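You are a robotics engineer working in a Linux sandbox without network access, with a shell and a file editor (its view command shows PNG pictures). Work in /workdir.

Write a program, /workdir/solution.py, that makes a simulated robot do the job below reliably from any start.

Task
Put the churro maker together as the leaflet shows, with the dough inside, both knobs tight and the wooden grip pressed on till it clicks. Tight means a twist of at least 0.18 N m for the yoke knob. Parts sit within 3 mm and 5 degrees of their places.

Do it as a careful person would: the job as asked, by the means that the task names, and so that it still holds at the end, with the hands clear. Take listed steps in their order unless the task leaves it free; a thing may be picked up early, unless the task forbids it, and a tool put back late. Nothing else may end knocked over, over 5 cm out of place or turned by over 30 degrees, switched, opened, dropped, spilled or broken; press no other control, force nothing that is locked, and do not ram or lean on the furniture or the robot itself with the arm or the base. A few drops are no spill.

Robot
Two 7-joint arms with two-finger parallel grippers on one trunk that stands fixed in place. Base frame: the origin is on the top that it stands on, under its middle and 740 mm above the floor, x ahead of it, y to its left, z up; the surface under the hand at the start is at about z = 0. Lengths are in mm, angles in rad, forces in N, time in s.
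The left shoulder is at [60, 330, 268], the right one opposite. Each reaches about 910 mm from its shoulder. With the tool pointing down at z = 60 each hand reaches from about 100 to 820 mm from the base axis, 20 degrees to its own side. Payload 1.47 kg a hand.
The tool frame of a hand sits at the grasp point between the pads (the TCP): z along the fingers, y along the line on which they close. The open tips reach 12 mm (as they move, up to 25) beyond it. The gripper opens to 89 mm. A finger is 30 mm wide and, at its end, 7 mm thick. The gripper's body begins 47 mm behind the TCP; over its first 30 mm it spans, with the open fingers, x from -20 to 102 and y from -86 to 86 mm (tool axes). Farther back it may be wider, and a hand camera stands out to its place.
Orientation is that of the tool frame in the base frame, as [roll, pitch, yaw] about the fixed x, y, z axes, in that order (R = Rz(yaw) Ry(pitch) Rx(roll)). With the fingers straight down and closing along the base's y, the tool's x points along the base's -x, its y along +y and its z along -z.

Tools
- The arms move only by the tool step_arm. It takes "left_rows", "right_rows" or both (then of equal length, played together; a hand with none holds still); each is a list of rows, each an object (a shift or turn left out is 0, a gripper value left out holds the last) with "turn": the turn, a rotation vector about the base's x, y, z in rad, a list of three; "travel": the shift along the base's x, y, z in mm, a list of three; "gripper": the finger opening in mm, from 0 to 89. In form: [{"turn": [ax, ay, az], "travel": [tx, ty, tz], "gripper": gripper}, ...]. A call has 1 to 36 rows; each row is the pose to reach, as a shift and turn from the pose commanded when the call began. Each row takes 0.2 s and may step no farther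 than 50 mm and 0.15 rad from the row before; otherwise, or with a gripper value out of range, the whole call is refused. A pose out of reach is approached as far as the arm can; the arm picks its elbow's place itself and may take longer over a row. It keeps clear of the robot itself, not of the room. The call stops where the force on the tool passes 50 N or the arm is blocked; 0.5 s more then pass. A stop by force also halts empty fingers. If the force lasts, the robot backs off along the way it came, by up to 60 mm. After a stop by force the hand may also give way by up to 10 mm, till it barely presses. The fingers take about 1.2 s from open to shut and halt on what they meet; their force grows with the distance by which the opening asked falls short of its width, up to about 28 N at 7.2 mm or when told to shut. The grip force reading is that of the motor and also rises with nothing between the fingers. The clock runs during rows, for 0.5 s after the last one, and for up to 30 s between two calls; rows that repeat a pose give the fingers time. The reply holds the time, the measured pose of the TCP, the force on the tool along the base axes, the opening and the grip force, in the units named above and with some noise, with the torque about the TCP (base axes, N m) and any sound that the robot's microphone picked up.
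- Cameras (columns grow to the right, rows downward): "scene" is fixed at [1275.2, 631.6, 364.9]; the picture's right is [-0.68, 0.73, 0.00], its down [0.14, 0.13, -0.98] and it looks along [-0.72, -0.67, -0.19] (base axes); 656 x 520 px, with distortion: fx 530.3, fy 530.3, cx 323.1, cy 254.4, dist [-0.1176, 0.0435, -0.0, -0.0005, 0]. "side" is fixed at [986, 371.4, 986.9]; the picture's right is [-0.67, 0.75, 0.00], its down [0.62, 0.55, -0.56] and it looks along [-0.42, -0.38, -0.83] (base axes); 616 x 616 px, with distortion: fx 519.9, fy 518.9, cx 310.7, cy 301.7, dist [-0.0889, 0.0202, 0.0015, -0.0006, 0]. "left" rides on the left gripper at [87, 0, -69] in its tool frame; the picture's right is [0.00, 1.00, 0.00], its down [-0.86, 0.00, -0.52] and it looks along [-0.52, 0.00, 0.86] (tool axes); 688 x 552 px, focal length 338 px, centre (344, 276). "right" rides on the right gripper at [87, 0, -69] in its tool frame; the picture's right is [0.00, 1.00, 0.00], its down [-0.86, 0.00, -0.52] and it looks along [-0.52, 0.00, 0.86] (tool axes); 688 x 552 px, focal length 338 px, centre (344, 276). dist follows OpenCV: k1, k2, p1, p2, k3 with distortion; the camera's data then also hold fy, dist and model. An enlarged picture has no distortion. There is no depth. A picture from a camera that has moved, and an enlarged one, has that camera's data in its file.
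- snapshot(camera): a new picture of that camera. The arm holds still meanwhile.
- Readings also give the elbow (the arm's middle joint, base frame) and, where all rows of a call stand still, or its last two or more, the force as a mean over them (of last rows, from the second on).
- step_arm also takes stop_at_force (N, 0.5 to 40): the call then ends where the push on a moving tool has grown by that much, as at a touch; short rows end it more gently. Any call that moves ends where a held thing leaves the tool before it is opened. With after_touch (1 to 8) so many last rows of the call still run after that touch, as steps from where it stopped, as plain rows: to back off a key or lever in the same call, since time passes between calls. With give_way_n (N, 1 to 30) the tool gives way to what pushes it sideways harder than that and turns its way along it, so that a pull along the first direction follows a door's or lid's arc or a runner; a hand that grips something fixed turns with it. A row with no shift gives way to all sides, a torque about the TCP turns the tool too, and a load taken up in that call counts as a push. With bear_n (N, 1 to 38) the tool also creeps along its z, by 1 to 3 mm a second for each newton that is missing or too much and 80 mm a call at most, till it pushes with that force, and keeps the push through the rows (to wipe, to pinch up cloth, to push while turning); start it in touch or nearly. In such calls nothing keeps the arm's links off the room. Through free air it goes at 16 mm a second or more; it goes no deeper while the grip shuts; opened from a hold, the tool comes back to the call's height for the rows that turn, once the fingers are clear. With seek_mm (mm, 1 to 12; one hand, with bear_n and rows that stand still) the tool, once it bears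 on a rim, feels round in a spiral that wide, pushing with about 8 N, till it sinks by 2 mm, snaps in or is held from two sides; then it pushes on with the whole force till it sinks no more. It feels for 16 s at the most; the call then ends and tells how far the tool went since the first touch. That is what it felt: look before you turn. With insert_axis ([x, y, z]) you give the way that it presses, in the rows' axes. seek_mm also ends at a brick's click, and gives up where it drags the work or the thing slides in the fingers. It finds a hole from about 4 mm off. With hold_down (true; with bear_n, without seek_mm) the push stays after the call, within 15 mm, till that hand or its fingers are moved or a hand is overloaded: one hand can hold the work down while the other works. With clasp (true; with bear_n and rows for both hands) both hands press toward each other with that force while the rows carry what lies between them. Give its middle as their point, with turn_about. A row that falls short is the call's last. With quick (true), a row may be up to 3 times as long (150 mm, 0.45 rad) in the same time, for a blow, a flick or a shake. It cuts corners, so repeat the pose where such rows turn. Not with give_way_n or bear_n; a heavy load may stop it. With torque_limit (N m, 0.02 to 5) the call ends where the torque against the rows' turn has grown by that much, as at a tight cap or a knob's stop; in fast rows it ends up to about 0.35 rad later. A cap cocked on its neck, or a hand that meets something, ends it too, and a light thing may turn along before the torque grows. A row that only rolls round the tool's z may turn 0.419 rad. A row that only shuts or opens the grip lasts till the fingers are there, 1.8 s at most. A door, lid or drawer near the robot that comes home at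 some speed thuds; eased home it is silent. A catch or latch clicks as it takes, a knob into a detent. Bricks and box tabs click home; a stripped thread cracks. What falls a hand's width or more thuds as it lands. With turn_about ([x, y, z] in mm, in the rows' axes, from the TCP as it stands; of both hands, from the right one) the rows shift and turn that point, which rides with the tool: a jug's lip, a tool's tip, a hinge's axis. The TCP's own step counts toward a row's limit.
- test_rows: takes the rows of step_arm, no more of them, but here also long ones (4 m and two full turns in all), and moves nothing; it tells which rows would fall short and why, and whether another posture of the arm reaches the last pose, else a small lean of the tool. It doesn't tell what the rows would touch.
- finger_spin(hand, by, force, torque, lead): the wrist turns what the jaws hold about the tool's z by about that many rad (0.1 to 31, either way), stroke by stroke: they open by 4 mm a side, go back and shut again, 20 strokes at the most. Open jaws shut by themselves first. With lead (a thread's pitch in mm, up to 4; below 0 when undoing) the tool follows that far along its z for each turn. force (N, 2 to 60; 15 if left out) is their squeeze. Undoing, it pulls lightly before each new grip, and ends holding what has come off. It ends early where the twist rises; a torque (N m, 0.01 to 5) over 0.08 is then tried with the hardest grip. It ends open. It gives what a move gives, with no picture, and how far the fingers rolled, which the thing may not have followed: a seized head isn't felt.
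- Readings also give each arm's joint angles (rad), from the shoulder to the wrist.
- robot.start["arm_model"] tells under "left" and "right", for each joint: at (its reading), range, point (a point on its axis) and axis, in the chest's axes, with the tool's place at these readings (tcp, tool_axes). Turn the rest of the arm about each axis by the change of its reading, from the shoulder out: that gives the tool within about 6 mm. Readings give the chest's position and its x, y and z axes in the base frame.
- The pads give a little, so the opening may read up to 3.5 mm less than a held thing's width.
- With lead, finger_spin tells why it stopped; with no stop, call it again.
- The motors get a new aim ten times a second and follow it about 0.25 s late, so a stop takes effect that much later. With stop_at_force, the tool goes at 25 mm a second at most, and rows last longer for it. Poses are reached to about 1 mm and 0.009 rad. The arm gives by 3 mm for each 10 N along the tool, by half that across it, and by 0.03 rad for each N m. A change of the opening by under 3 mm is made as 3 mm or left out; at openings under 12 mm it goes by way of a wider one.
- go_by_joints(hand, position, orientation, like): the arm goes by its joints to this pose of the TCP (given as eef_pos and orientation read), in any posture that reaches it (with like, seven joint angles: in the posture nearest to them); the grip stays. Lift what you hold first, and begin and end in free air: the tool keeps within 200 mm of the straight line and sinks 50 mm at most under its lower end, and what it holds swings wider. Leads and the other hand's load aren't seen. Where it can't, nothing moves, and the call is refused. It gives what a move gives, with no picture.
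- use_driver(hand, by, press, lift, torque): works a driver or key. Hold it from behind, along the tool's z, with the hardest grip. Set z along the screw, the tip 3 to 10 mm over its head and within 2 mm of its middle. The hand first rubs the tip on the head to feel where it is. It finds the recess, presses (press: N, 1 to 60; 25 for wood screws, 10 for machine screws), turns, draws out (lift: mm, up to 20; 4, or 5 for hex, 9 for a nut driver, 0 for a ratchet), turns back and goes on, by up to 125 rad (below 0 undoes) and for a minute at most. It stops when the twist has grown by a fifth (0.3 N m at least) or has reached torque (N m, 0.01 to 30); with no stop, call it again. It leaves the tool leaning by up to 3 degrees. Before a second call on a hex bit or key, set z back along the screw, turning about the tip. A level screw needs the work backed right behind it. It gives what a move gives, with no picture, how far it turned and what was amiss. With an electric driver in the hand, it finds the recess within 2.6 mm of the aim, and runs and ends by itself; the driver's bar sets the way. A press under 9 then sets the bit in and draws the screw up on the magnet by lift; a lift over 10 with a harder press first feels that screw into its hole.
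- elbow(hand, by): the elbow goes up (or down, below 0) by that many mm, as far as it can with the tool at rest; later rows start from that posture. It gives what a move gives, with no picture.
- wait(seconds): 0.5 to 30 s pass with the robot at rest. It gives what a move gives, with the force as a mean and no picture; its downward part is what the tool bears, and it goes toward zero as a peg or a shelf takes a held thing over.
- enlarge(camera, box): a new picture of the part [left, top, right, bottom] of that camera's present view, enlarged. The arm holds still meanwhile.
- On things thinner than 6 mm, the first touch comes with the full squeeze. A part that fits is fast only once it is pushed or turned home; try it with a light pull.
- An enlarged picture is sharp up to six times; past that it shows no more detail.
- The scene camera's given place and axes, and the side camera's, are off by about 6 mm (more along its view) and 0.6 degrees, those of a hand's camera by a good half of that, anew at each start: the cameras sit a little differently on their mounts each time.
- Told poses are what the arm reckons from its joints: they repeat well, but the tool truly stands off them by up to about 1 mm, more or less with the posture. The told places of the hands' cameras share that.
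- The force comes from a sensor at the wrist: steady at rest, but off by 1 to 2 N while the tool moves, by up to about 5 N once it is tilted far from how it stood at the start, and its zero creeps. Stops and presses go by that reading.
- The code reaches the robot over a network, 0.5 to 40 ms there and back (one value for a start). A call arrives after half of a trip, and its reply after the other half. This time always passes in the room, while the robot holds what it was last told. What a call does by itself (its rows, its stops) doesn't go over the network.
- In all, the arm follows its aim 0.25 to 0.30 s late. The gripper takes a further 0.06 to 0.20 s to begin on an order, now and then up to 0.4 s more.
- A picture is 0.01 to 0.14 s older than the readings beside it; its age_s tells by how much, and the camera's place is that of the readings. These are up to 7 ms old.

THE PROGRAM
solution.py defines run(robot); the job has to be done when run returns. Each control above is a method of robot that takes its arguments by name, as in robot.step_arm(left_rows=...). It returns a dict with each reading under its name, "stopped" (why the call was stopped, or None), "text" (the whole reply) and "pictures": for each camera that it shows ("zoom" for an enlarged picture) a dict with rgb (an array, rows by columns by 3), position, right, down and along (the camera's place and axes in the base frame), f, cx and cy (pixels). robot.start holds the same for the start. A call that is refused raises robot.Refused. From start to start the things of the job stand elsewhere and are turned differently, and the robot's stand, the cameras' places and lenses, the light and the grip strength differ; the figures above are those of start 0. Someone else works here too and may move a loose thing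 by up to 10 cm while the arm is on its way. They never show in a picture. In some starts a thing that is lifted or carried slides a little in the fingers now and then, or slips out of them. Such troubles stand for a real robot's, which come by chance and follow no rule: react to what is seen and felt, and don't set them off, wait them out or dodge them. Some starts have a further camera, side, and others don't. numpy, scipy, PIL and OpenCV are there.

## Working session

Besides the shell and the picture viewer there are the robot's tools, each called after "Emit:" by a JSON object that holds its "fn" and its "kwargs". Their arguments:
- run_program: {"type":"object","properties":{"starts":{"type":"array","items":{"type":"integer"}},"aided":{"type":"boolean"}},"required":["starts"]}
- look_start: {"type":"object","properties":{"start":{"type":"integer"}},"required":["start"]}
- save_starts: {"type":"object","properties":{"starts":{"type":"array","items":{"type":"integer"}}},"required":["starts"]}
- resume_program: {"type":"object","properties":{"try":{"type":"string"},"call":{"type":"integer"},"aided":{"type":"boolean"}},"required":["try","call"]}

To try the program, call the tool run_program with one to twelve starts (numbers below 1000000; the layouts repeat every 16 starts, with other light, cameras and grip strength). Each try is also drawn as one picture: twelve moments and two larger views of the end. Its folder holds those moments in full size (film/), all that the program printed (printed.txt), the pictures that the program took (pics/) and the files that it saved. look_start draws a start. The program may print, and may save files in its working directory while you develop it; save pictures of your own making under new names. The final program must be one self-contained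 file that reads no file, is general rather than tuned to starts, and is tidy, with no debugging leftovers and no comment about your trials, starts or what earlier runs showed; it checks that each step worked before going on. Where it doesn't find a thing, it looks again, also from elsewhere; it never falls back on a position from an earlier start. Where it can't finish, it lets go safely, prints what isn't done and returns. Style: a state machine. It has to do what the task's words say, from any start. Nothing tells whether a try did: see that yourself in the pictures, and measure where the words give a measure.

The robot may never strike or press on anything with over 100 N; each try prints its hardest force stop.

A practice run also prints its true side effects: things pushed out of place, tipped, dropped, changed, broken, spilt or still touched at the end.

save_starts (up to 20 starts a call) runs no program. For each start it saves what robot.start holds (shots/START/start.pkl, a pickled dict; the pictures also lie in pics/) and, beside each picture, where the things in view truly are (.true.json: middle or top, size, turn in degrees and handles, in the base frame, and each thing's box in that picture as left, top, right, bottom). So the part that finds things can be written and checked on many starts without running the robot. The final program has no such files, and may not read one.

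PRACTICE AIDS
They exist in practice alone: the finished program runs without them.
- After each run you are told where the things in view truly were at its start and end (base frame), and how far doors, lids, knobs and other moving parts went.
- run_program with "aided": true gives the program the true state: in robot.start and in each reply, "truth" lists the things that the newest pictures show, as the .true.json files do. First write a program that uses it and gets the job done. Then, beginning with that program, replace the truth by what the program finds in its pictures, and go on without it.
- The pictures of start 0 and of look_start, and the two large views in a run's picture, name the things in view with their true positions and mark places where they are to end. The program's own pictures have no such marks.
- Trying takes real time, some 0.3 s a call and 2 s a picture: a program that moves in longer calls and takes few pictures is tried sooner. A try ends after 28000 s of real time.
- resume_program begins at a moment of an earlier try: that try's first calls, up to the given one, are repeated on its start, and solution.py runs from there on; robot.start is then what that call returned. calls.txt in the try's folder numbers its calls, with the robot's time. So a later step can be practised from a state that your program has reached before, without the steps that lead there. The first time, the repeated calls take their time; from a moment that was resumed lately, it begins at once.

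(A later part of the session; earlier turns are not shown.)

```bash
cd /workdir/dev; cat p1_geom.py p2_shapes.py
```

```text
"""Puts the churro maker together: nozzle, barrel, dough, plunger, yoke, two knobs, grip.

Lengths are in mm, angles in rad, forces in N. Poses are 4x4 matrices in the robot's base frame.
A part's own frame has its origin in the middle of its foot and z along its axis.
"""
import heapq
from dataclasses import dataclass, field, replace
from enum import Enum, auto
from functools import cached_property, lru_cache
from itertools import islice, product

import cv2
import numpy as np
from scipy.spatial.transform import Rotation

UP = np.array([0.0, 0.0, 1.0])


# ---------------------------------------------------------------- geometry

def unit(v):
    return v / np.maximum(np.linalg.norm(v, axis=-1, keepdims=True), 1e-9)


def wrap(angle):
    return (angle + np.pi) % (2 * np.pi) - np.pi


def turn(vector):
    return cv2.Rodrigues(np.asarray(vector, float))[0]


def turn_between(a, b):
    """The rotation vector that takes the axes b to the axes a."""
    return Rotation.from_matrix(a[:3, :3] @ b[:3, :3].T).as_rotvec()


def pose(place=(0, 0, 0), axes=np.eye(3)):
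    result = np.eye(4)
    result[:3, :3], result[:3, 3] = axes, place
    return result


def inverse(p):
    return pose(-p[:3, :3].T @ p[:3, 3], p[:3, :3].T)


def shifted(p, by):
    return pose(p[:3, 3] + by, p[:3, :3])


def apply(p, points):
    return np.asarray(points, float) @ p[:3, :3].T + p[:3, 3]


def lean_to(direction):
    """The level rotation vector that takes UP to the direction."""
    axis = np.cross(UP, direction)
    size = np.linalg.norm(axis)
    return (axis / size if size > 1e-9 else np.array([1.0, 0, 0])) * np.arctan2(size, direction[2])


def tilt_of(p):
    return np.arccos(np.clip(p[2, 2], -1, 1))


def heading(vector):
    return np.arctan2(vector[1], vector[0])


def tool_axes(yaw, lean=(0, 0, 0)):
    """Fingers down with the camera's side toward yaw, then leant by a level rotation vector."""
    return turn(lean) @ turn(UP * yaw) @ np.diag([1.0, -1.0, -1.0])


def yaw_and_lean(tool):
    lean = lean_to(-tool[:3, 2])
    return heading(turn(-lean) @ tool[:3, 0]), lean


def circle(radius, height, count, x=0.0):
    angle = np.arange(count) * 2 * np.pi / count
    return np.column_stack([x + radius * np.cos(angle), radius * np.sin(angle), np.full(count, float(height))])


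def between(a, b, step):
    """Points strictly between a and b, about a step apart."""
    count = max(1, int(np.linalg.norm(b - a) / step))
    return a + (b - a) * ((np.arange(count) + 0.5) / count)[:, None]


# ---------------------------------------------------------------- shapes

@dataclass(eq=False)
class Block:
    """A convex solid: its corners for drawing, and the round-cornered box about it for distances."""
    colour: str
    corners: np.ndarray
    middle: np.ndarray
    half: np.ndarray
    rounding: float

    def distance(self, points):
        q = np.abs(points - self.middle) - self.half
        x, y, z = q[..., 0], q[..., 1], q[..., 2]
        side = np.hypot(np.maximum(x, 0), np.maximum(y, 0)) + np.minimum(np.maximum(x, y), 0) - self.rounding
        return np.hypot(np.maximum(side, 0), np.maximum(z, 0)) + np.minimum(np.maximum(side, z), 0)

    @cached_property
    def skin(self):
        """Points all over the surface."""
        size = self.half + (self.rounding, self.rounding, 0)
        step = 5.0 if size.max() < 46 else 10.0
        grid = np.array(list(product(*[np.linspace(-s, s, int(2 * s / step) + 2) for s in size])))
        grid = grid[(np.abs(grid) > size - 1e-6).any(1)]
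        if self.rounding:
            grid[:, :2] *= self.rounding / np.maximum(np.hypot(*grid[:, :2].T), self.rounding)[:, None]
        return grid + self.middle


@dataclass(eq=False)
class Rim:
    """A closed edge on a face that looks up (1) or down (-1); one in a bore shows only through its mouth."""
    loop: np.ndarray
    facing: int = 1
    mouth: np.ndarray = None


@dataclass(eq=False)
class Shape:
    blocks: list
    rims: list = ()
    mouth: np.ndarray = None    # of a hollow shape: the edge through which its inside shows

    def __post_init__(self):
        self.corners = np.vstack([block.corners for block in self.blocks])
        low, high = self.corners.min(0), self.corners.max(0)
        self.middle, self.height = (low + high) / 2, high[2]
        self.radius = np.linalg.norm(self.corners - self.middle, axis=1).max()

    def distance(self, points):
        return np.min([block.distance(points) for block in self.blocks], axis=0)

    @cached_property
    def skin(self):
        points = np.vstack([block.skin for block in self.blocks])
        return points[self.distance(points) > -0.5]


def lathe(colour, *profile, x=0.0):
    """A turned solid from (radius, height) pairs."""
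    radii, heights = np.array(profile, float).T
    corners = np.vstack([circle(r, h, 48 if r > 8 else 20, x) for r, h in profile])
    middle = np.array([x, 0, (heights.min() + heights.max()) / 2])
    return Block(colour, corners, middle, np.array([0, 0, np.ptp(heights) / 2]), radii.max())


def box(colour, xs, ys, zs, fillet=0.0):
    corners = np.array(list(product(xs, ys, zs)), float)
    middle, half = corners.mean(0), np.ptp(corners, axis=0) / 2
    if fillet:
        ball = unit(np.array(list(product((0, 1, 2), repeat=3))[1:], float)) - 1
        corners = (corners[:, None] + np.sign(corners - middle)[:, None] * fillet * ball).reshape(-1, 3)
    return Block(colour, corners, middle, half, 0.0)


def squeezed(shape, share):
    """A shape for drawing, narrowed along its y."""
    return Shape([replace(block, corners=block.corners * [1, share, 1]) for block in shape.blocks],
                 [replace(rim, loop=rim.loop * [1, share, 1]) for rim in shape.rims])


def round_rim(radius, height, facing=1, x=0.0, mouth=None):
    return Rim(circle(radius, height, 48, x), facing, None if mouth is None else circle(*mouth, 48, x))


def square_rim(x, y, height, facing=1):
    return Rim(np.array([[x, y, height], [-x, y, height], [-x, -y, height], [x, -y, height]], float), facing)


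STUDS = (56.5, -56.5)
STUD_TOP = 171.0
THREAD_PITCH = 1.25
THREAD_LENGTH = 7.7     # how far a knob has to be screwed down once it has slid onto its stud
RELEASE = 10    # how far the fingers open to let go

FRAME = Shape(
    [box("red", (-85, 85), (-60, 60), (0, 12), 4.3), box("red", (-68.3, 68.3), (-32.8, 32.8), (44.6, 54.5))]
    + [lathe("steel", (6.9, 12), (6.9, 144.8), x=x) for x in STUDS]
    + [lathe("steel", (4, 145), (4, 169), (3, STUD_TOP), x=x) for x in STUDS],
    [round_rim(10.9, 54.5)] + [round_rim(r, h, x=x) for x in STUDS for r, h in ((6.9, 144.8), (3, STUD_TOP))])
BOARD = Shape([box("wood", (-400, 400), (-165, 165), (0, 12))], [square_rim(400, 165, 12)])
RING = Shape([lathe("wood", (23, 0), (23, 26))], [round_rim(23, 26), round_rim(11.5, 26)])
NOZZLE = Shape(
    [lathe("brass", (29, 21.7), (29, 43.7)), lathe("brass", (6.5, 0), (10, 12), (10, 21.7))],
    [round_rim(25.6, 42.3), round_rim(4.4, 26, mouth=(25.6, 42.3))])
BARREL = Shape(
    [lathe("steel", (25.2, 0.3), (25.2, 84))],
    [round_rim(25.2, 84), round_rim(22.1, 84), round_rim(22, 0, mouth=(22.1, 84)),
     round_rim(25.2, 0.3, -1), round_rim(22, 0.3, -1)], circle(22.1, 84, 48))
DOUGH = Shape([lathe("cream", (17.1, 0), (19.5, 3.4), (19.5, 54.6), (17.1, 58))],
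              [round_rim(17.1, 58), round_rim(17.1, 0, -1)])
PLUNGER = Shape(
    [lathe("white", (20, 0), (21.7, 2), (21.7, 12)), lathe("steel", (4.85, 12), (4.85, 87.5), (3.7, 90))],
    [round_rim(3.7, 90)])
YOKE = Shape(
    [box("red", (-70.2, 70.2), (-14.7, 14.7), (0, 12))],
    [round_rim(r, 12, x=x) for r, x in ((4.75, STUDS[0]), (6.1, 0), (4.75, STUDS[1]))])
KNOB = Shape([lathe("black", (13, 7), (14.2, 8.7), (14.2, 19.3), (12.7, 21)),
              lathe("brass", (8.5, 0), (9, 0.5), (9, 7))], [round_rim(13, 21)])
GRIP = Shape([lathe("brown", (13, 14), (21, 17.3), (22.9, 19.6), (22.9, 25.7), (20.9, 29.4), (11, 33)),
              lathe("brown", (13, 0), (13, 14))])


LEAFLET = Shape([box("white", (-210, 210), (0, 3), (0, 292))])
LEAFLET_LEAN = 0.44
SUPPORTS = Shape([box("wood", (x - 5, x + 5), (-25, 25), (-12, 2)) for x in (-30, 30)])
SHOULDERS = {"left": np.array([60.0, 330.0, 268.0]), "right": np.array([60.0, -330.0, 268.0])}
ROBOT = [(Shape([lathe("grey", (48, 0), (48, 70)), lathe("black", (35, 70), (35, 400))]), pose())] + [
    (Shape([lathe("white", (68, 0), (68, 330))]), pose(shoulder * [1, 1, 0])) for shoulder in SHOULDERS.values()]


@dataclass(eq=False)
class Kind:
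    """A kind of part: how it looks, lies and is held, and where it goes."""
    name: str
    shape: Shape
    colour: str
    tilts: tuple    # the tilts, in degrees, at which it comes to rest
    width: float    # between the fingers
    tips: tuple     # heights for the finger tips when it is taken along its axis
    waist: float    # the height at which it is taken aslant
    seat: float     # the height of its foot in the frame
    lead: float     # how far above its seat it could first catch on something

    @property
    def is_round(self):
        return self.shape.blocks[0].rounding > 0


NOZZLE_KIND = Kind("nozzle", NOZZLE, "brass", (0, 20, 46, 90, 180), 58, (26, 32), 33, 33.5, 21)
BARREL_KIND = Kind("barrel", BARREL, None, (0, 17, 90), 50, (50, 60), 60, 60.3, 18)
DOUGH_KIND = Kind("dough", DOUGH, None, (0, 20, 90), 39, (38, 43), 40, 60.0, 86)
PLUNGER_KIND = Kind("plunger", PLUNGER, "white", (0, 19, 102), 10, (55, 65), 55, 118.0, 28)
YOKE_KIND = Kind("yoke", YOKE, "red", (0,), 30, (3,), 6, 145.0, 64)
KNOB_KIND = Kind("knob", KNOB, "black", (0, 25, 54, 90, 180), 29, (8, 11, 14), 15, 157.0, 14.5)
GRIP_KIND = Kind("grip", GRIP, "brown", (0, 20, 62, 140, 180), 46, (11, 15), 23, 195.0, 14)


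def finger_reach(opening):
    """How far the finger tips stand beyond the TCP."""
    return float(np.interp(opening, (0, 30, 45, 58, 75, 89), (25, 24.7, 23.6, 21.8, 17.6, 12)))


@lru_cache(maxsize=None)
def gripper_shape(opening):
    """The fingers with their links, then body, back box, camera and wrist, in the tool frame."""
    tip, inner = finger_reach(opening), opening / 2
    blocks = []
    for side in (-1, 1):
        spans = ((15, 0, 7, 12, 0), (15, 0, 15, 40, 11), (15, 0, 19, 52, 38), (15, 0, 30, 66, 48),
                 (8, 15, 38, 70, 52), (8, 28, 47, 88, 60))
        blocks += [box("black", (-x, x), (side * (inner + y0), side * (inner + y1)), (tip - z0, tip - z1))
                   for x, y0, y1, z0, z1 in spans]
    blocks += [box("white", (-29, 29), (-54, 54), (-80, -47)), box("white", (-39, 39), (-54, 54), (-155, -80)),
               box("black", (-61, -35), (-18, 18), (-124, -83)), box("black", (68, 103), (-15, 15), (-102, -62)),
               box("black", (39, 72), (-7, 7), (-138, -92)), lathe("white", (56, -290), (56, -155))]
    return Shape(blocks)
```

```bash
cd /workdir/dev; cat p5_plan.py p6_arm.py
```

```text
# ---------------------------------------------------------------- planning

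SIDES = {"left": -1.0, "right": 1.0}
ARM_SPAN = 630.0
STEEPEST_TOOL = np.radians(62)
DOWNWARD = np.diag([1.0, -1.0, -1.0])
SPINS = np.array([pose(axes=turn(UP * angle)) for angle in np.arange(36) * np.pi / 18])


@dataclass(eq=False)
class Part:
    kind: Kind
    stud: float = 0.0           # where along the frame it goes
    at: np.ndarray = None       # its pose, while that is known
    last_seen: np.ndarray = None
    ruled_out: list = field(default_factory=list)   # places where a close look did not find it
    done: bool = False

    @property
    def thing(self):
        return self.kind.shape, self.at

    @property
    def middle(self):
        return apply(self.at, self.kind.shape.middle)


class Scene:
    """What is known to stand where."""

    def __init__(self, parts):
        self.parts, self.fixtures = parts, list(ROBOT)
        self.board = self.frame = None

    def things(self, without=None):
        return self.fixtures + [part.thing for part in self.parts if part.at is not None and part is not without]

    def floors(self):
        return [] if self.board is None else [(BOARD, self.board)]

    def ground(self, points):
        """The height of the table, the board or the frame's base under the points."""
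        height = flat(points)
        for block, at in ((BOARD.blocks[0], self.board), (FRAME.blocks[0], self.frame)):
            local = apply(inverse(at), points)
            height = np.where((np.abs(local[..., :2]) < block.half[:2]).all(-1), at[2, 3] + 2 * block.half[2], height)
        return height


def clearance(points, poses, things, table=True, enough=30.0):
    """For each pose, how near the points, carried along with it, come to the things and the table."""
    world = np.asarray(points, float) @ np.swapaxes(poses[:, :3, :3], 1, 2) + poses[:, None, :3, 3]
    gaps = np.minimum(world[..., 2], enough) if table else np.full(world.shape[:2], enough)
    x, y, z = np.moveaxis(world, -1, 0).copy()
    for shape, at in things:
        corners = apply(at, shape.corners)
        low, high = corners.min(0) - enough, corners.max(0) + enough
        near = (x > low[0]) & (x < high[0]) & (y > low[1]) & (y < high[1]) & (z < high[2])
        if near.any():
            gaps[near] = np.minimum(gaps[near], shape.distance(apply(inverse(at), world[near])))
    return gaps.min(1)


def bearing(hand, tools):
    """The directions from the shoulder to the tools."""
    return np.arctan2(tools[..., 1, 3] - SHOULDERS[hand][1], tools[..., 0, 3] - SHOULDERS[hand][0])


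def wrist_roll(hand, tools):
    """How far the wrist is rolled from the middle of its range."""
    yaw = np.arctan2(tools[..., 1, 0] + tools[..., 0, 1], tools[..., 0, 0] - tools[..., 1, 1])
    return wrap(yaw - bearing(hand, tools) - 0.2 * SIDES[hand])


def strain(hand, tools, things):
    """What it costs the arm to hold the tool at each pose; infinite where it cannot."""
    ahead = tools[:, :3, 2]
    flange = tools[:, :3, 3] - 247 * ahead
    inward = SHOULDERS[hand] - flange
    wrist = flange + 76 * unit(inward - ahead * np.sum(inward * ahead, 1, keepdims=True))
    stretch = np.linalg.norm(wrist - SHOULDERS[hand], axis=1)
    folded = np.sum(unit(inward) * ahead, 1)
    tilt, roll = np.arccos(np.clip(-ahead[:, 2], -1, 1)), np.abs(wrist_roll(hand, tools))
    cost = 20 * tilt + 3 * roll + 0.3 * np.maximum(stretch - 590, 0) + 0.1 * np.maximum(330 - stretch, 0)
    cost += 60 * np.maximum(folded - 0.55, 0) + 0.08 * np.maximum(SIDES[hand] * flange[:, 1], 0)
    able = (stretch < ARM_SPAN) & (stretch > 200) & (tilt < STEEPEST_TOOL) & (roll < 2.55) & (folded < 0.9)
    forearm = wrist[:, None] + unit(SHOULDERS[hand] - wrist)[:, None] * np.arange(0, 241, 40.0)[:, None]
    for shape, at in things[len(ROBOT):]:
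        if shape.height > 60:
            able &= shape.distance(apply(inverse(at), forearm)).min(1) > 60
    return np.where(able, cost, np.inf)


def swept(tools, way, length):
    """The tools, and poses behind each of them along the way, one set after another."""
    poses = np.tile(tools, (int(length / 15) + 2, 1, 1, 1))
    poses[..., :3, 3] += np.linspace(0, length, len(poses))[:, None, None] * way
    return poses.reshape(-1, 4, 4)


def ranked(costs, extra_cost, count=250):
    """Indices in the order of their whole cost; the extra cost is worked out for the cheapest ones only."""
    order = [index for index in np.argsort(costs)[:count] if np.isfinite(costs[index])]
    waiting = []
    for index in order + [None]:
        while waiting and (index is None or waiting[0][0] <= costs[index]):
            yield heapq.heappop(waiting)
        if index is not None:
            total = costs[index] + extra_cost(index)
            if np.isfinite(total):
                heapq.heappush(waiting, (total, index))


def crowding(gap):
    """What it costs to come so near to something."""
    return np.where(gap > 2, 45 / np.clip(gap, 2, 15) - 3, np.inf) * 2


@dataclass(eq=False)
class Hold:
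    """A way to hold a part."""
    cost: float
    at: np.ndarray      # the part's pose in the tool's frame
    rest: float = None  # for a hold aslant, the tilt that the part is set down with to be taken anew


@lru_cache(maxsize=None)
def holds_of(kind):
    """A part is held along its axis; else aslant to stand it up; else across, to lay it where that can be done."""
    reach = finger_reach(kind.width)
    holds = [Hold(6.0 * rank, pose([0, 0, reach + tip], DOWNWARD)) for rank, tip in enumerate(kind.tips)]
    if not kind.is_round:
        return holds
    lying = np.radians(max(tilt for tilt in kind.tilts if tilt < 110))
    fingers = gripper_shape(kind.width).corners
    for cost, rest, slants in ((70, 0.0, (14, 24, 34, 40, 45, 50, 57)), (200, lying, (70, 90, 110, 124, 135, 146))):
        for slant, side, aside, depth in product(np.radians(slants), (1, -1), range(-10, 11, 2), (18, 12, 8, 5, 3)):
            axes = turn([0, side * slant, 0]) @ DOWNWARD
            hold = pose([aside, 0, reach - depth] - kind.waist * axes[:, 2], axes)
            tool = lying_at(kind.shape, turn([0, -side * rest, 0]), np.zeros(3)) @ inverse(hold)
            lowest = (fingers @ tool[2, :3]).min() + tool[2, 3]
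            if lowest > (-5 if rest else 1.5) and -tool[2, 2] > np.cos(STEEPEST_TOOL) and not (rest and aside):
                holds.append(Hold(cost + 15 * abs(slant - rest) + 0.6 * abs(aside) + 60 / depth, hold, -side * rest))
    return holds


@dataclass(eq=False)
class Grasp:
    cost: float
    tool: np.ndarray
    hold: Hold
    opening: int
    run_up: float

    @property
    def before(self):
        return self.tool @ pose(-self.run_up * UP)


def run_up(kind, hold):
    """How far the tool has to draw back from a hold till the fingers are well clear of the part."""
    return finger_reach(kind.width) - apply(hold, kind.shape.corners)[:, 2].min() + 15


def grasps(hand, part, scene):
    """The ways for a hand to take a part, best first."""
    kind, things = part.kind, scene.things(without=part)
    at = pose(part.at[:3, 3], turn(lean_to(part.at[:3, 2]))) if kind.is_round else part.at
    level = pose(axes=turn(UP * heading(at[:3, 2])))
    spins = (level @ SPINS) if kind.is_round else SPINS[::18]
    holds = holds_of(kind)
    tools = np.vstack([at @ spins @ inverse(hold.at) for hold in holds])
    which = np.repeat(np.arange(len(holds)), len(spins))
    costs = np.array([hold.cost for hold in holds])[which] + 25 * np.abs(tools[:, 2, 1])
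    costs[np.abs(tools[:, 2, 1]) > 0.45] = np.inf
    costs += strain(hand, tools, things)
    openings = [min(89, kind.width + 2 * gap) for gap in ((8, 4) if kind.width > 20 else (13, 6))]
    able = np.isfinite(costs)
    for shape in map(gripper_shape, (kind.width, openings[-1])):
        if able.any():
            able[able] = clearance(shape.corners[:160], tools[able], things + scene.floors(), enough=3.0) > 1.2
    costs = np.concatenate([np.where(able, costs, np.inf) + 8 * rank for rank in range(len(openings))])

    def extra_cost(index):
        tool, opening = tools[index % len(tools)], openings[index // len(tools)]
        way, fingers = swept(tool[None], -tool[:3, 2], run_up(kind, inverse(tool) @ at)), gripper_shape(opening).skin
        shut = gripper_shape(kind.width).skin
        if min(clearance(fingers, way, scene.floors() + [part.thing], enough=3.0).min(),
               clearance(shut, tool[None], scene.floors(), enough=3.0)[0]) < 1.2:
            return np.inf
        return float(crowding(clearance(fingers, way, things, table=False, enough=15.0).min()))

    for total, index in ranked(costs, extra_cost):
        hold = holds[which[index % len(tools)]]
        yield Grasp(total, tools[index % len(tools)], hold, openings[index // len(tools)], run_up(kind, hold.at))


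def placings(hand, goal, hold, kind, things, rise):
    """Tool poses that bring a held part down to the goal from a height, turned any way it may be; best first."""
    tools = np.array([turned_upright(goal, spin) for spin in (SPINS if kind.is_round else SPINS[::18])]) @ inverse(hold)
    costs = np.maximum(strain(hand, tools, things), strain(hand, swept(tools, UP, rise)[-len(tools):], things))
    fingers = gripper_shape(kind.width + RELEASE).skin

    def extra_cost(index):
        return float(crowding(clearance(fingers, swept(tools[index][None], UP, rise), things, False, 15.0).min() + 1))

    return (tools[index] for _, index in ranked(costs, extra_cost))


def gripped(kind, hold):
    """A hold once the fingers have centred and squared the part between them."""
    axis, across = unit(hold[:3, 2] * [1, 0, 1]), np.array([0.0, -1.0, 0.0])
    waist = apply(hold, kind.waist * UP) * [1, 0, 1]
    return pose(waist - kind.waist * axis, np.column_stack([np.cross(across, axis), across, axis]))


def turned_upright(at, spin):
    return pose(at[:3, 3], spin[:3, :3] @ at[:3, :3])


def placed_like(goal, hold, tool, is_round=True):
    """The pose nearest to the tool's that brings the part held to the goal."""
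    now = tool @ hold
    if is_round:
        axis = np.cross(now[:3, 2], goal[:3, 2])
        axes = turn(unit(axis) * np.arctan2(np.linalg.norm(axis), now[:3, 2] @ goal[:3, 2])) @ now[:3, :3]
    else:
        axes = goal[:3, :3] @ turn(UP * np.pi * (now[:3, 0] @ goal[:3, 0] < 0))
    return pose(goal[:3, 3], axes) @ inverse(hold)


def free_spots(hand, part, near, scene):
    """Places on the board with room to set a part down and take it again, best first."""
    local = np.array(list(product(np.arange(-350, 351, 20.0), np.arange(-115, 116, 23.0), [BOARD.height])))
    spots = np.array([pose(place) for place in apply(scene.board, local)])
    room = clearance([[0, 0, 10], [0, 0, 50], [0, 0, 100]], spots, scene.things(without=part), False, 130.0)
    span = np.linalg.norm(spots[:, :2, 3] - SHOULDERS[hand][:2], axis=1)
    costs = 0.1 * np.linalg.norm(spots[:, :3, 3] - near, axis=1) - 0.6 * room + 0.3 * np.maximum(span - 600, 0)
    good = (room > part.kind.shape.radius + 5) & (span > 280) & (span < 680)
    return spots[good][np.argsort(costs[good])][:40]


def stagings(hand, part, hold, rest, near, scene):
    """Tool poses that set a held part down at this tilt so that it can be taken in a better way; best first."""
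    kind = part.kind
    axes = placed_like(pose(axes=turn([0, rest, 0]) if kind.is_round else np.eye(3)), hold, pose(axes=DOWNWARD),
                       kind.is_round) @ hold
    for spot in free_spots(hand, part, near, scene):
        goal = shifted(lying_at(kind.shape, axes[:3, :3], spot[:3, 3]), spot[2, 3] * UP)
        for tool in islice(placings(hand, goal, hold, kind, scene.things(), 30), 0, 30, 3 if rest else 30):
            laid = Part(kind, at=tool @ hold)
            nexts = (next(grasps(other, laid, scene), None) for other in (hand, *SIDES))
            if any(grasp and grasp.cost < (150 if rest else 40) for grasp in nexts):
                yield tool
                break


def viewpoints(hand, point, now, scene, without=None):
    """Poses from which the hand's camera sees the point well, best first."""
    outward = unit((point - SHOULDERS[hand]) * [1, 1, 0])
    tools, costs = [], []
    for distance, lean, yaw in product((150, 200, 260), (0, 0.25, 0.5, 0.75, 0.95), np.arange(18) * np.pi / 9):
        axes = tool_axes(heading(outward) + yaw, lean * np.cross(outward, UP))
        tools.append(pose(point - distance * axes[:, 2], axes))
        costs.append(0.08 * distance)
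    tools, things = np.array(tools), scene.things()
    costs = costs + strain(hand, tools, things) + 2 * np.abs(wrist_roll(hand, tools) - wrist_roll(hand, now))

    def extra_cost(index):
        if clearance(gripper_shape(89).skin, tools[index][None], things + scene.floors())[0] < 22:
            return np.inf
        sight = between(point, apply(tools[index], CAMERA_PLACE), 8.0)[3:]
        return 2 * (20 - clearance(sight, pose()[None], scene.things(without), False, 20.0)[0])

    return (tools[index] for _, index in ranked(costs, extra_cost))


def route(hand, start, goal, points, things):
    """Poses from start to goal that swing about the shoulder and rise over whatever is in the way."""
    ends = np.array([start, goal])
    radius = np.linalg.norm(ends[:, :2, 3] - SHOULDERS[hand][:2], axis=1)
    angle, leans = bearing(hand, ends), np.array([yaw_and_lean(end)[1] for end in ends])
    yaw = angle + wrist_roll(hand, ends) + 0.2 * SIDES[hand]
    length = np.linalg.norm(goal[:3, 3] - start[:3, 3]) + 100 * (np.ptp(yaw) + 2 * np.linalg.norm(leans[1] - leans[0]))
    poses = []
    for share in np.linspace(0, 1, int(length / 25) + 2):
        mix = np.array([1 - share, share])
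        place = SHOULDERS[hand] * [1, 1, 0] + mix @ radius * turn(UP * (mix @ angle))[:, 0] + UP * (mix @ ends[:, 2, 3])
        poses.append(pose(place, tool_axes(mix @ yaw, mix @ leans)))
    poses = np.array(poses)
    heights, low = poses[:, 2, 3].copy(), np.arange(1, len(poses) - 1)
    for _ in range(20):
        low = low[clearance(points, poses[low], things) < 25] if len(low) else low
        poses[low, 2, 3] += 15
    raised = np.where(poses[:, 2, 3] > heights, poses[:, 2, 3], 0)
    raised = np.maximum.reduce([raised, np.append(raised[1:], 0), np.append(0, raised[:-1])])
    raised = np.minimum(np.maximum.accumulate(raised), np.maximum.accumulate(raised[::-1])[::-1])
    poses[:, 2, 3] = np.maximum(heights, raised)
    return [start, *poses, goal]


# ---------------------------------------------------------------- the arm

class Setback(Exception):
    """A step did not go as it should."""


def paced(path, stride):
    """Rows' poses along a path, each a stride at most from the last, starting and ending gently."""
    spans = [max(np.linalg.norm(b[:3, 3] - a[:3, 3]) / stride, np.linalg.norm(turn_between(b, a)) / 0.14, 1e-9)
             for a, b in zip(path, path[1:])]
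    run = np.concatenate([[0], np.cumsum(spans)])
    steps = np.ones(int(np.ceil(run[-1])))
    if stride > 10:
        steps = np.concatenate([[0.35, 0.7], steps[2:], [0.65, 0.35, 0.1]])
    poses = []
    for mark in np.cumsum(steps) * run[-1] / steps.sum():
        index = min(np.searchsorted(run, mark) - 1, len(spans) - 1)
        a, b, share = path[index], path[index + 1], (mark - run[index]) / spans[index]
        poses.append(pose(a[:3, 3] + share * (b[:3, 3] - a[:3, 3]), turn(share * turn_between(b, a)) @ a[:3, :3]))
    return poses


class Arm:
    """One arm with its gripper and camera."""

    def __init__(self, robot, hand):
        self.robot, self.hand, self.lens = robot, hand, Lens()
        self.frame = None       # the frame's pose as this arm reckons it
        self.aim = None
        self.read(robot.start)

    def read(self, reply):
        """Takes in a reply. The aim follows the pose commanded, and the readings without their scatter."""
        axes = Rotation.from_euler("xyz", reply[self.hand + "_orientation"]).as_matrix()
        self.tool = pose(reply[self.hand + "_eef_pos"], axes)
        self.opening, self.squeeze = reply[self.hand + "_width"], reply[self.hand + "_finger_force"]
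        self.force, self.reply = np.array(reply[self.hand + "_ft_force"]), reply
        if self.aim is None or reply["stopped"] or not self.is_at(self.aim, 2.0, 0.02):
            self.aim = self.tool
        else:
            drift = np.concatenate([self.tool[:3, 3] - self.aim[:3, 3], turn_between(self.tool, self.aim)])
            self.aim = nudged(self.aim, 0.5 * drift, self.aim[:3, 3])
        return reply["stopped"]

    def is_at(self, goal, shift=4.0, angle=0.04):
        return (np.linalg.norm(self.tool[:3, 3] - goal[:3, 3]) < shift
                and np.linalg.norm(turn_between(self.tool, goal)) < angle)

    def rows(self, poses, start, **fingers):
        return {self.hand + "_rows": [dict(travel=(at[:3, 3] - start[:3, 3]).tolist(),
                                           turn=turn_between(at, start).tolist(), **fingers) for at in poses]}

    def play(self, poses, opening=None, **options):
        """Runs through the poses, a row each; gives the reason if it was stopped."""
        fingers = {} if opening is None else {"gripper": float(opening)}
        while poses:
            count = next((index for index, at in enumerate(poses[:36])
                          if np.linalg.norm(turn_between(at, self.aim)) > 2.9), min(36, len(poses)))
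            reply = self.robot.step_arm(**self.rows(poses[:count], self.aim, **fingers), **options)
            self.aim, poses = poses[count - 1], poses[count:]
            if poses and not reply["stopped"]:
                aim = self.aim
                self.read(reply)
                self.aim = aim
            elif self.read(reply):
                return reply["stopped"]
        return None

    def follow(self, path, stride=45.0, opening=None):
        """Goes along a path through free air."""
        poses = paced([self.aim, *path], stride)
        stopped = self.play(poses + poses[-1:], opening)
        if not stopped and not self.is_at(path[-1]) and self.is_at(path[-1], 15.0, 0.15):
            stopped = self.play(paced([self.aim, path[-1]], 5.0))
        if stopped or not self.is_at(path[-1]):
            raise Setback(stopped or "the arm fell short of its goal")

    def feel(self, path, stride, force):
        """Goes slowly along a path; gives the reason if a touch or the like ended it."""
        return self.play(paced([self.aim, *path], stride), stop_at_force=force)

    def can_follow(self, path):
        poses = path[::len(path) // 30 + 1] + path[-3:]
        return "short" not in self.robot.test_rows(**self.rows(poses, self.aim))["text"]

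    def set_fingers(self, opening):
        self.play([self.aim] * 2, opening)

    def rest(self, seconds):
        self.read(self.robot.wait(seconds=seconds))

    def view(self, picture):
        return View(picture, self.lens, self.tool, self.opening)

    def snapshot(self):
        return self.view(self.robot.snapshot(camera=self.hand)["pictures"][self.hand])

    def close_up(self, points, margin):
        """An enlarged picture of the points and a margin in mm about them."""
        local = apply(inverse(self.tool @ pose(CAMERA_PLACE, CAMERA_AXES) @ self.lens.offset), points)
        scale = WIDE_FOCAL / np.maximum(local[:, 2:], 30)
        pixels = WIDE_SIZE / 2 + local[:, :2] * scale
        low, high = (pixels - margin * scale).min(0), (pixels + margin * scale).max(0)
        half = WIDE_SIZE / 2 * np.clip(np.max((high - low) / WIDE_SIZE), 1 / 4, 0.8)
        middle = np.clip((low + high) / 2, half, WIDE_SIZE - half)
        frame = [int(edge) for edge in (*(middle - half), *(middle + half))]
        return self.view(self.robot.enlarge(camera=self.hand, box=frame)["pictures"]["zoom"])
```

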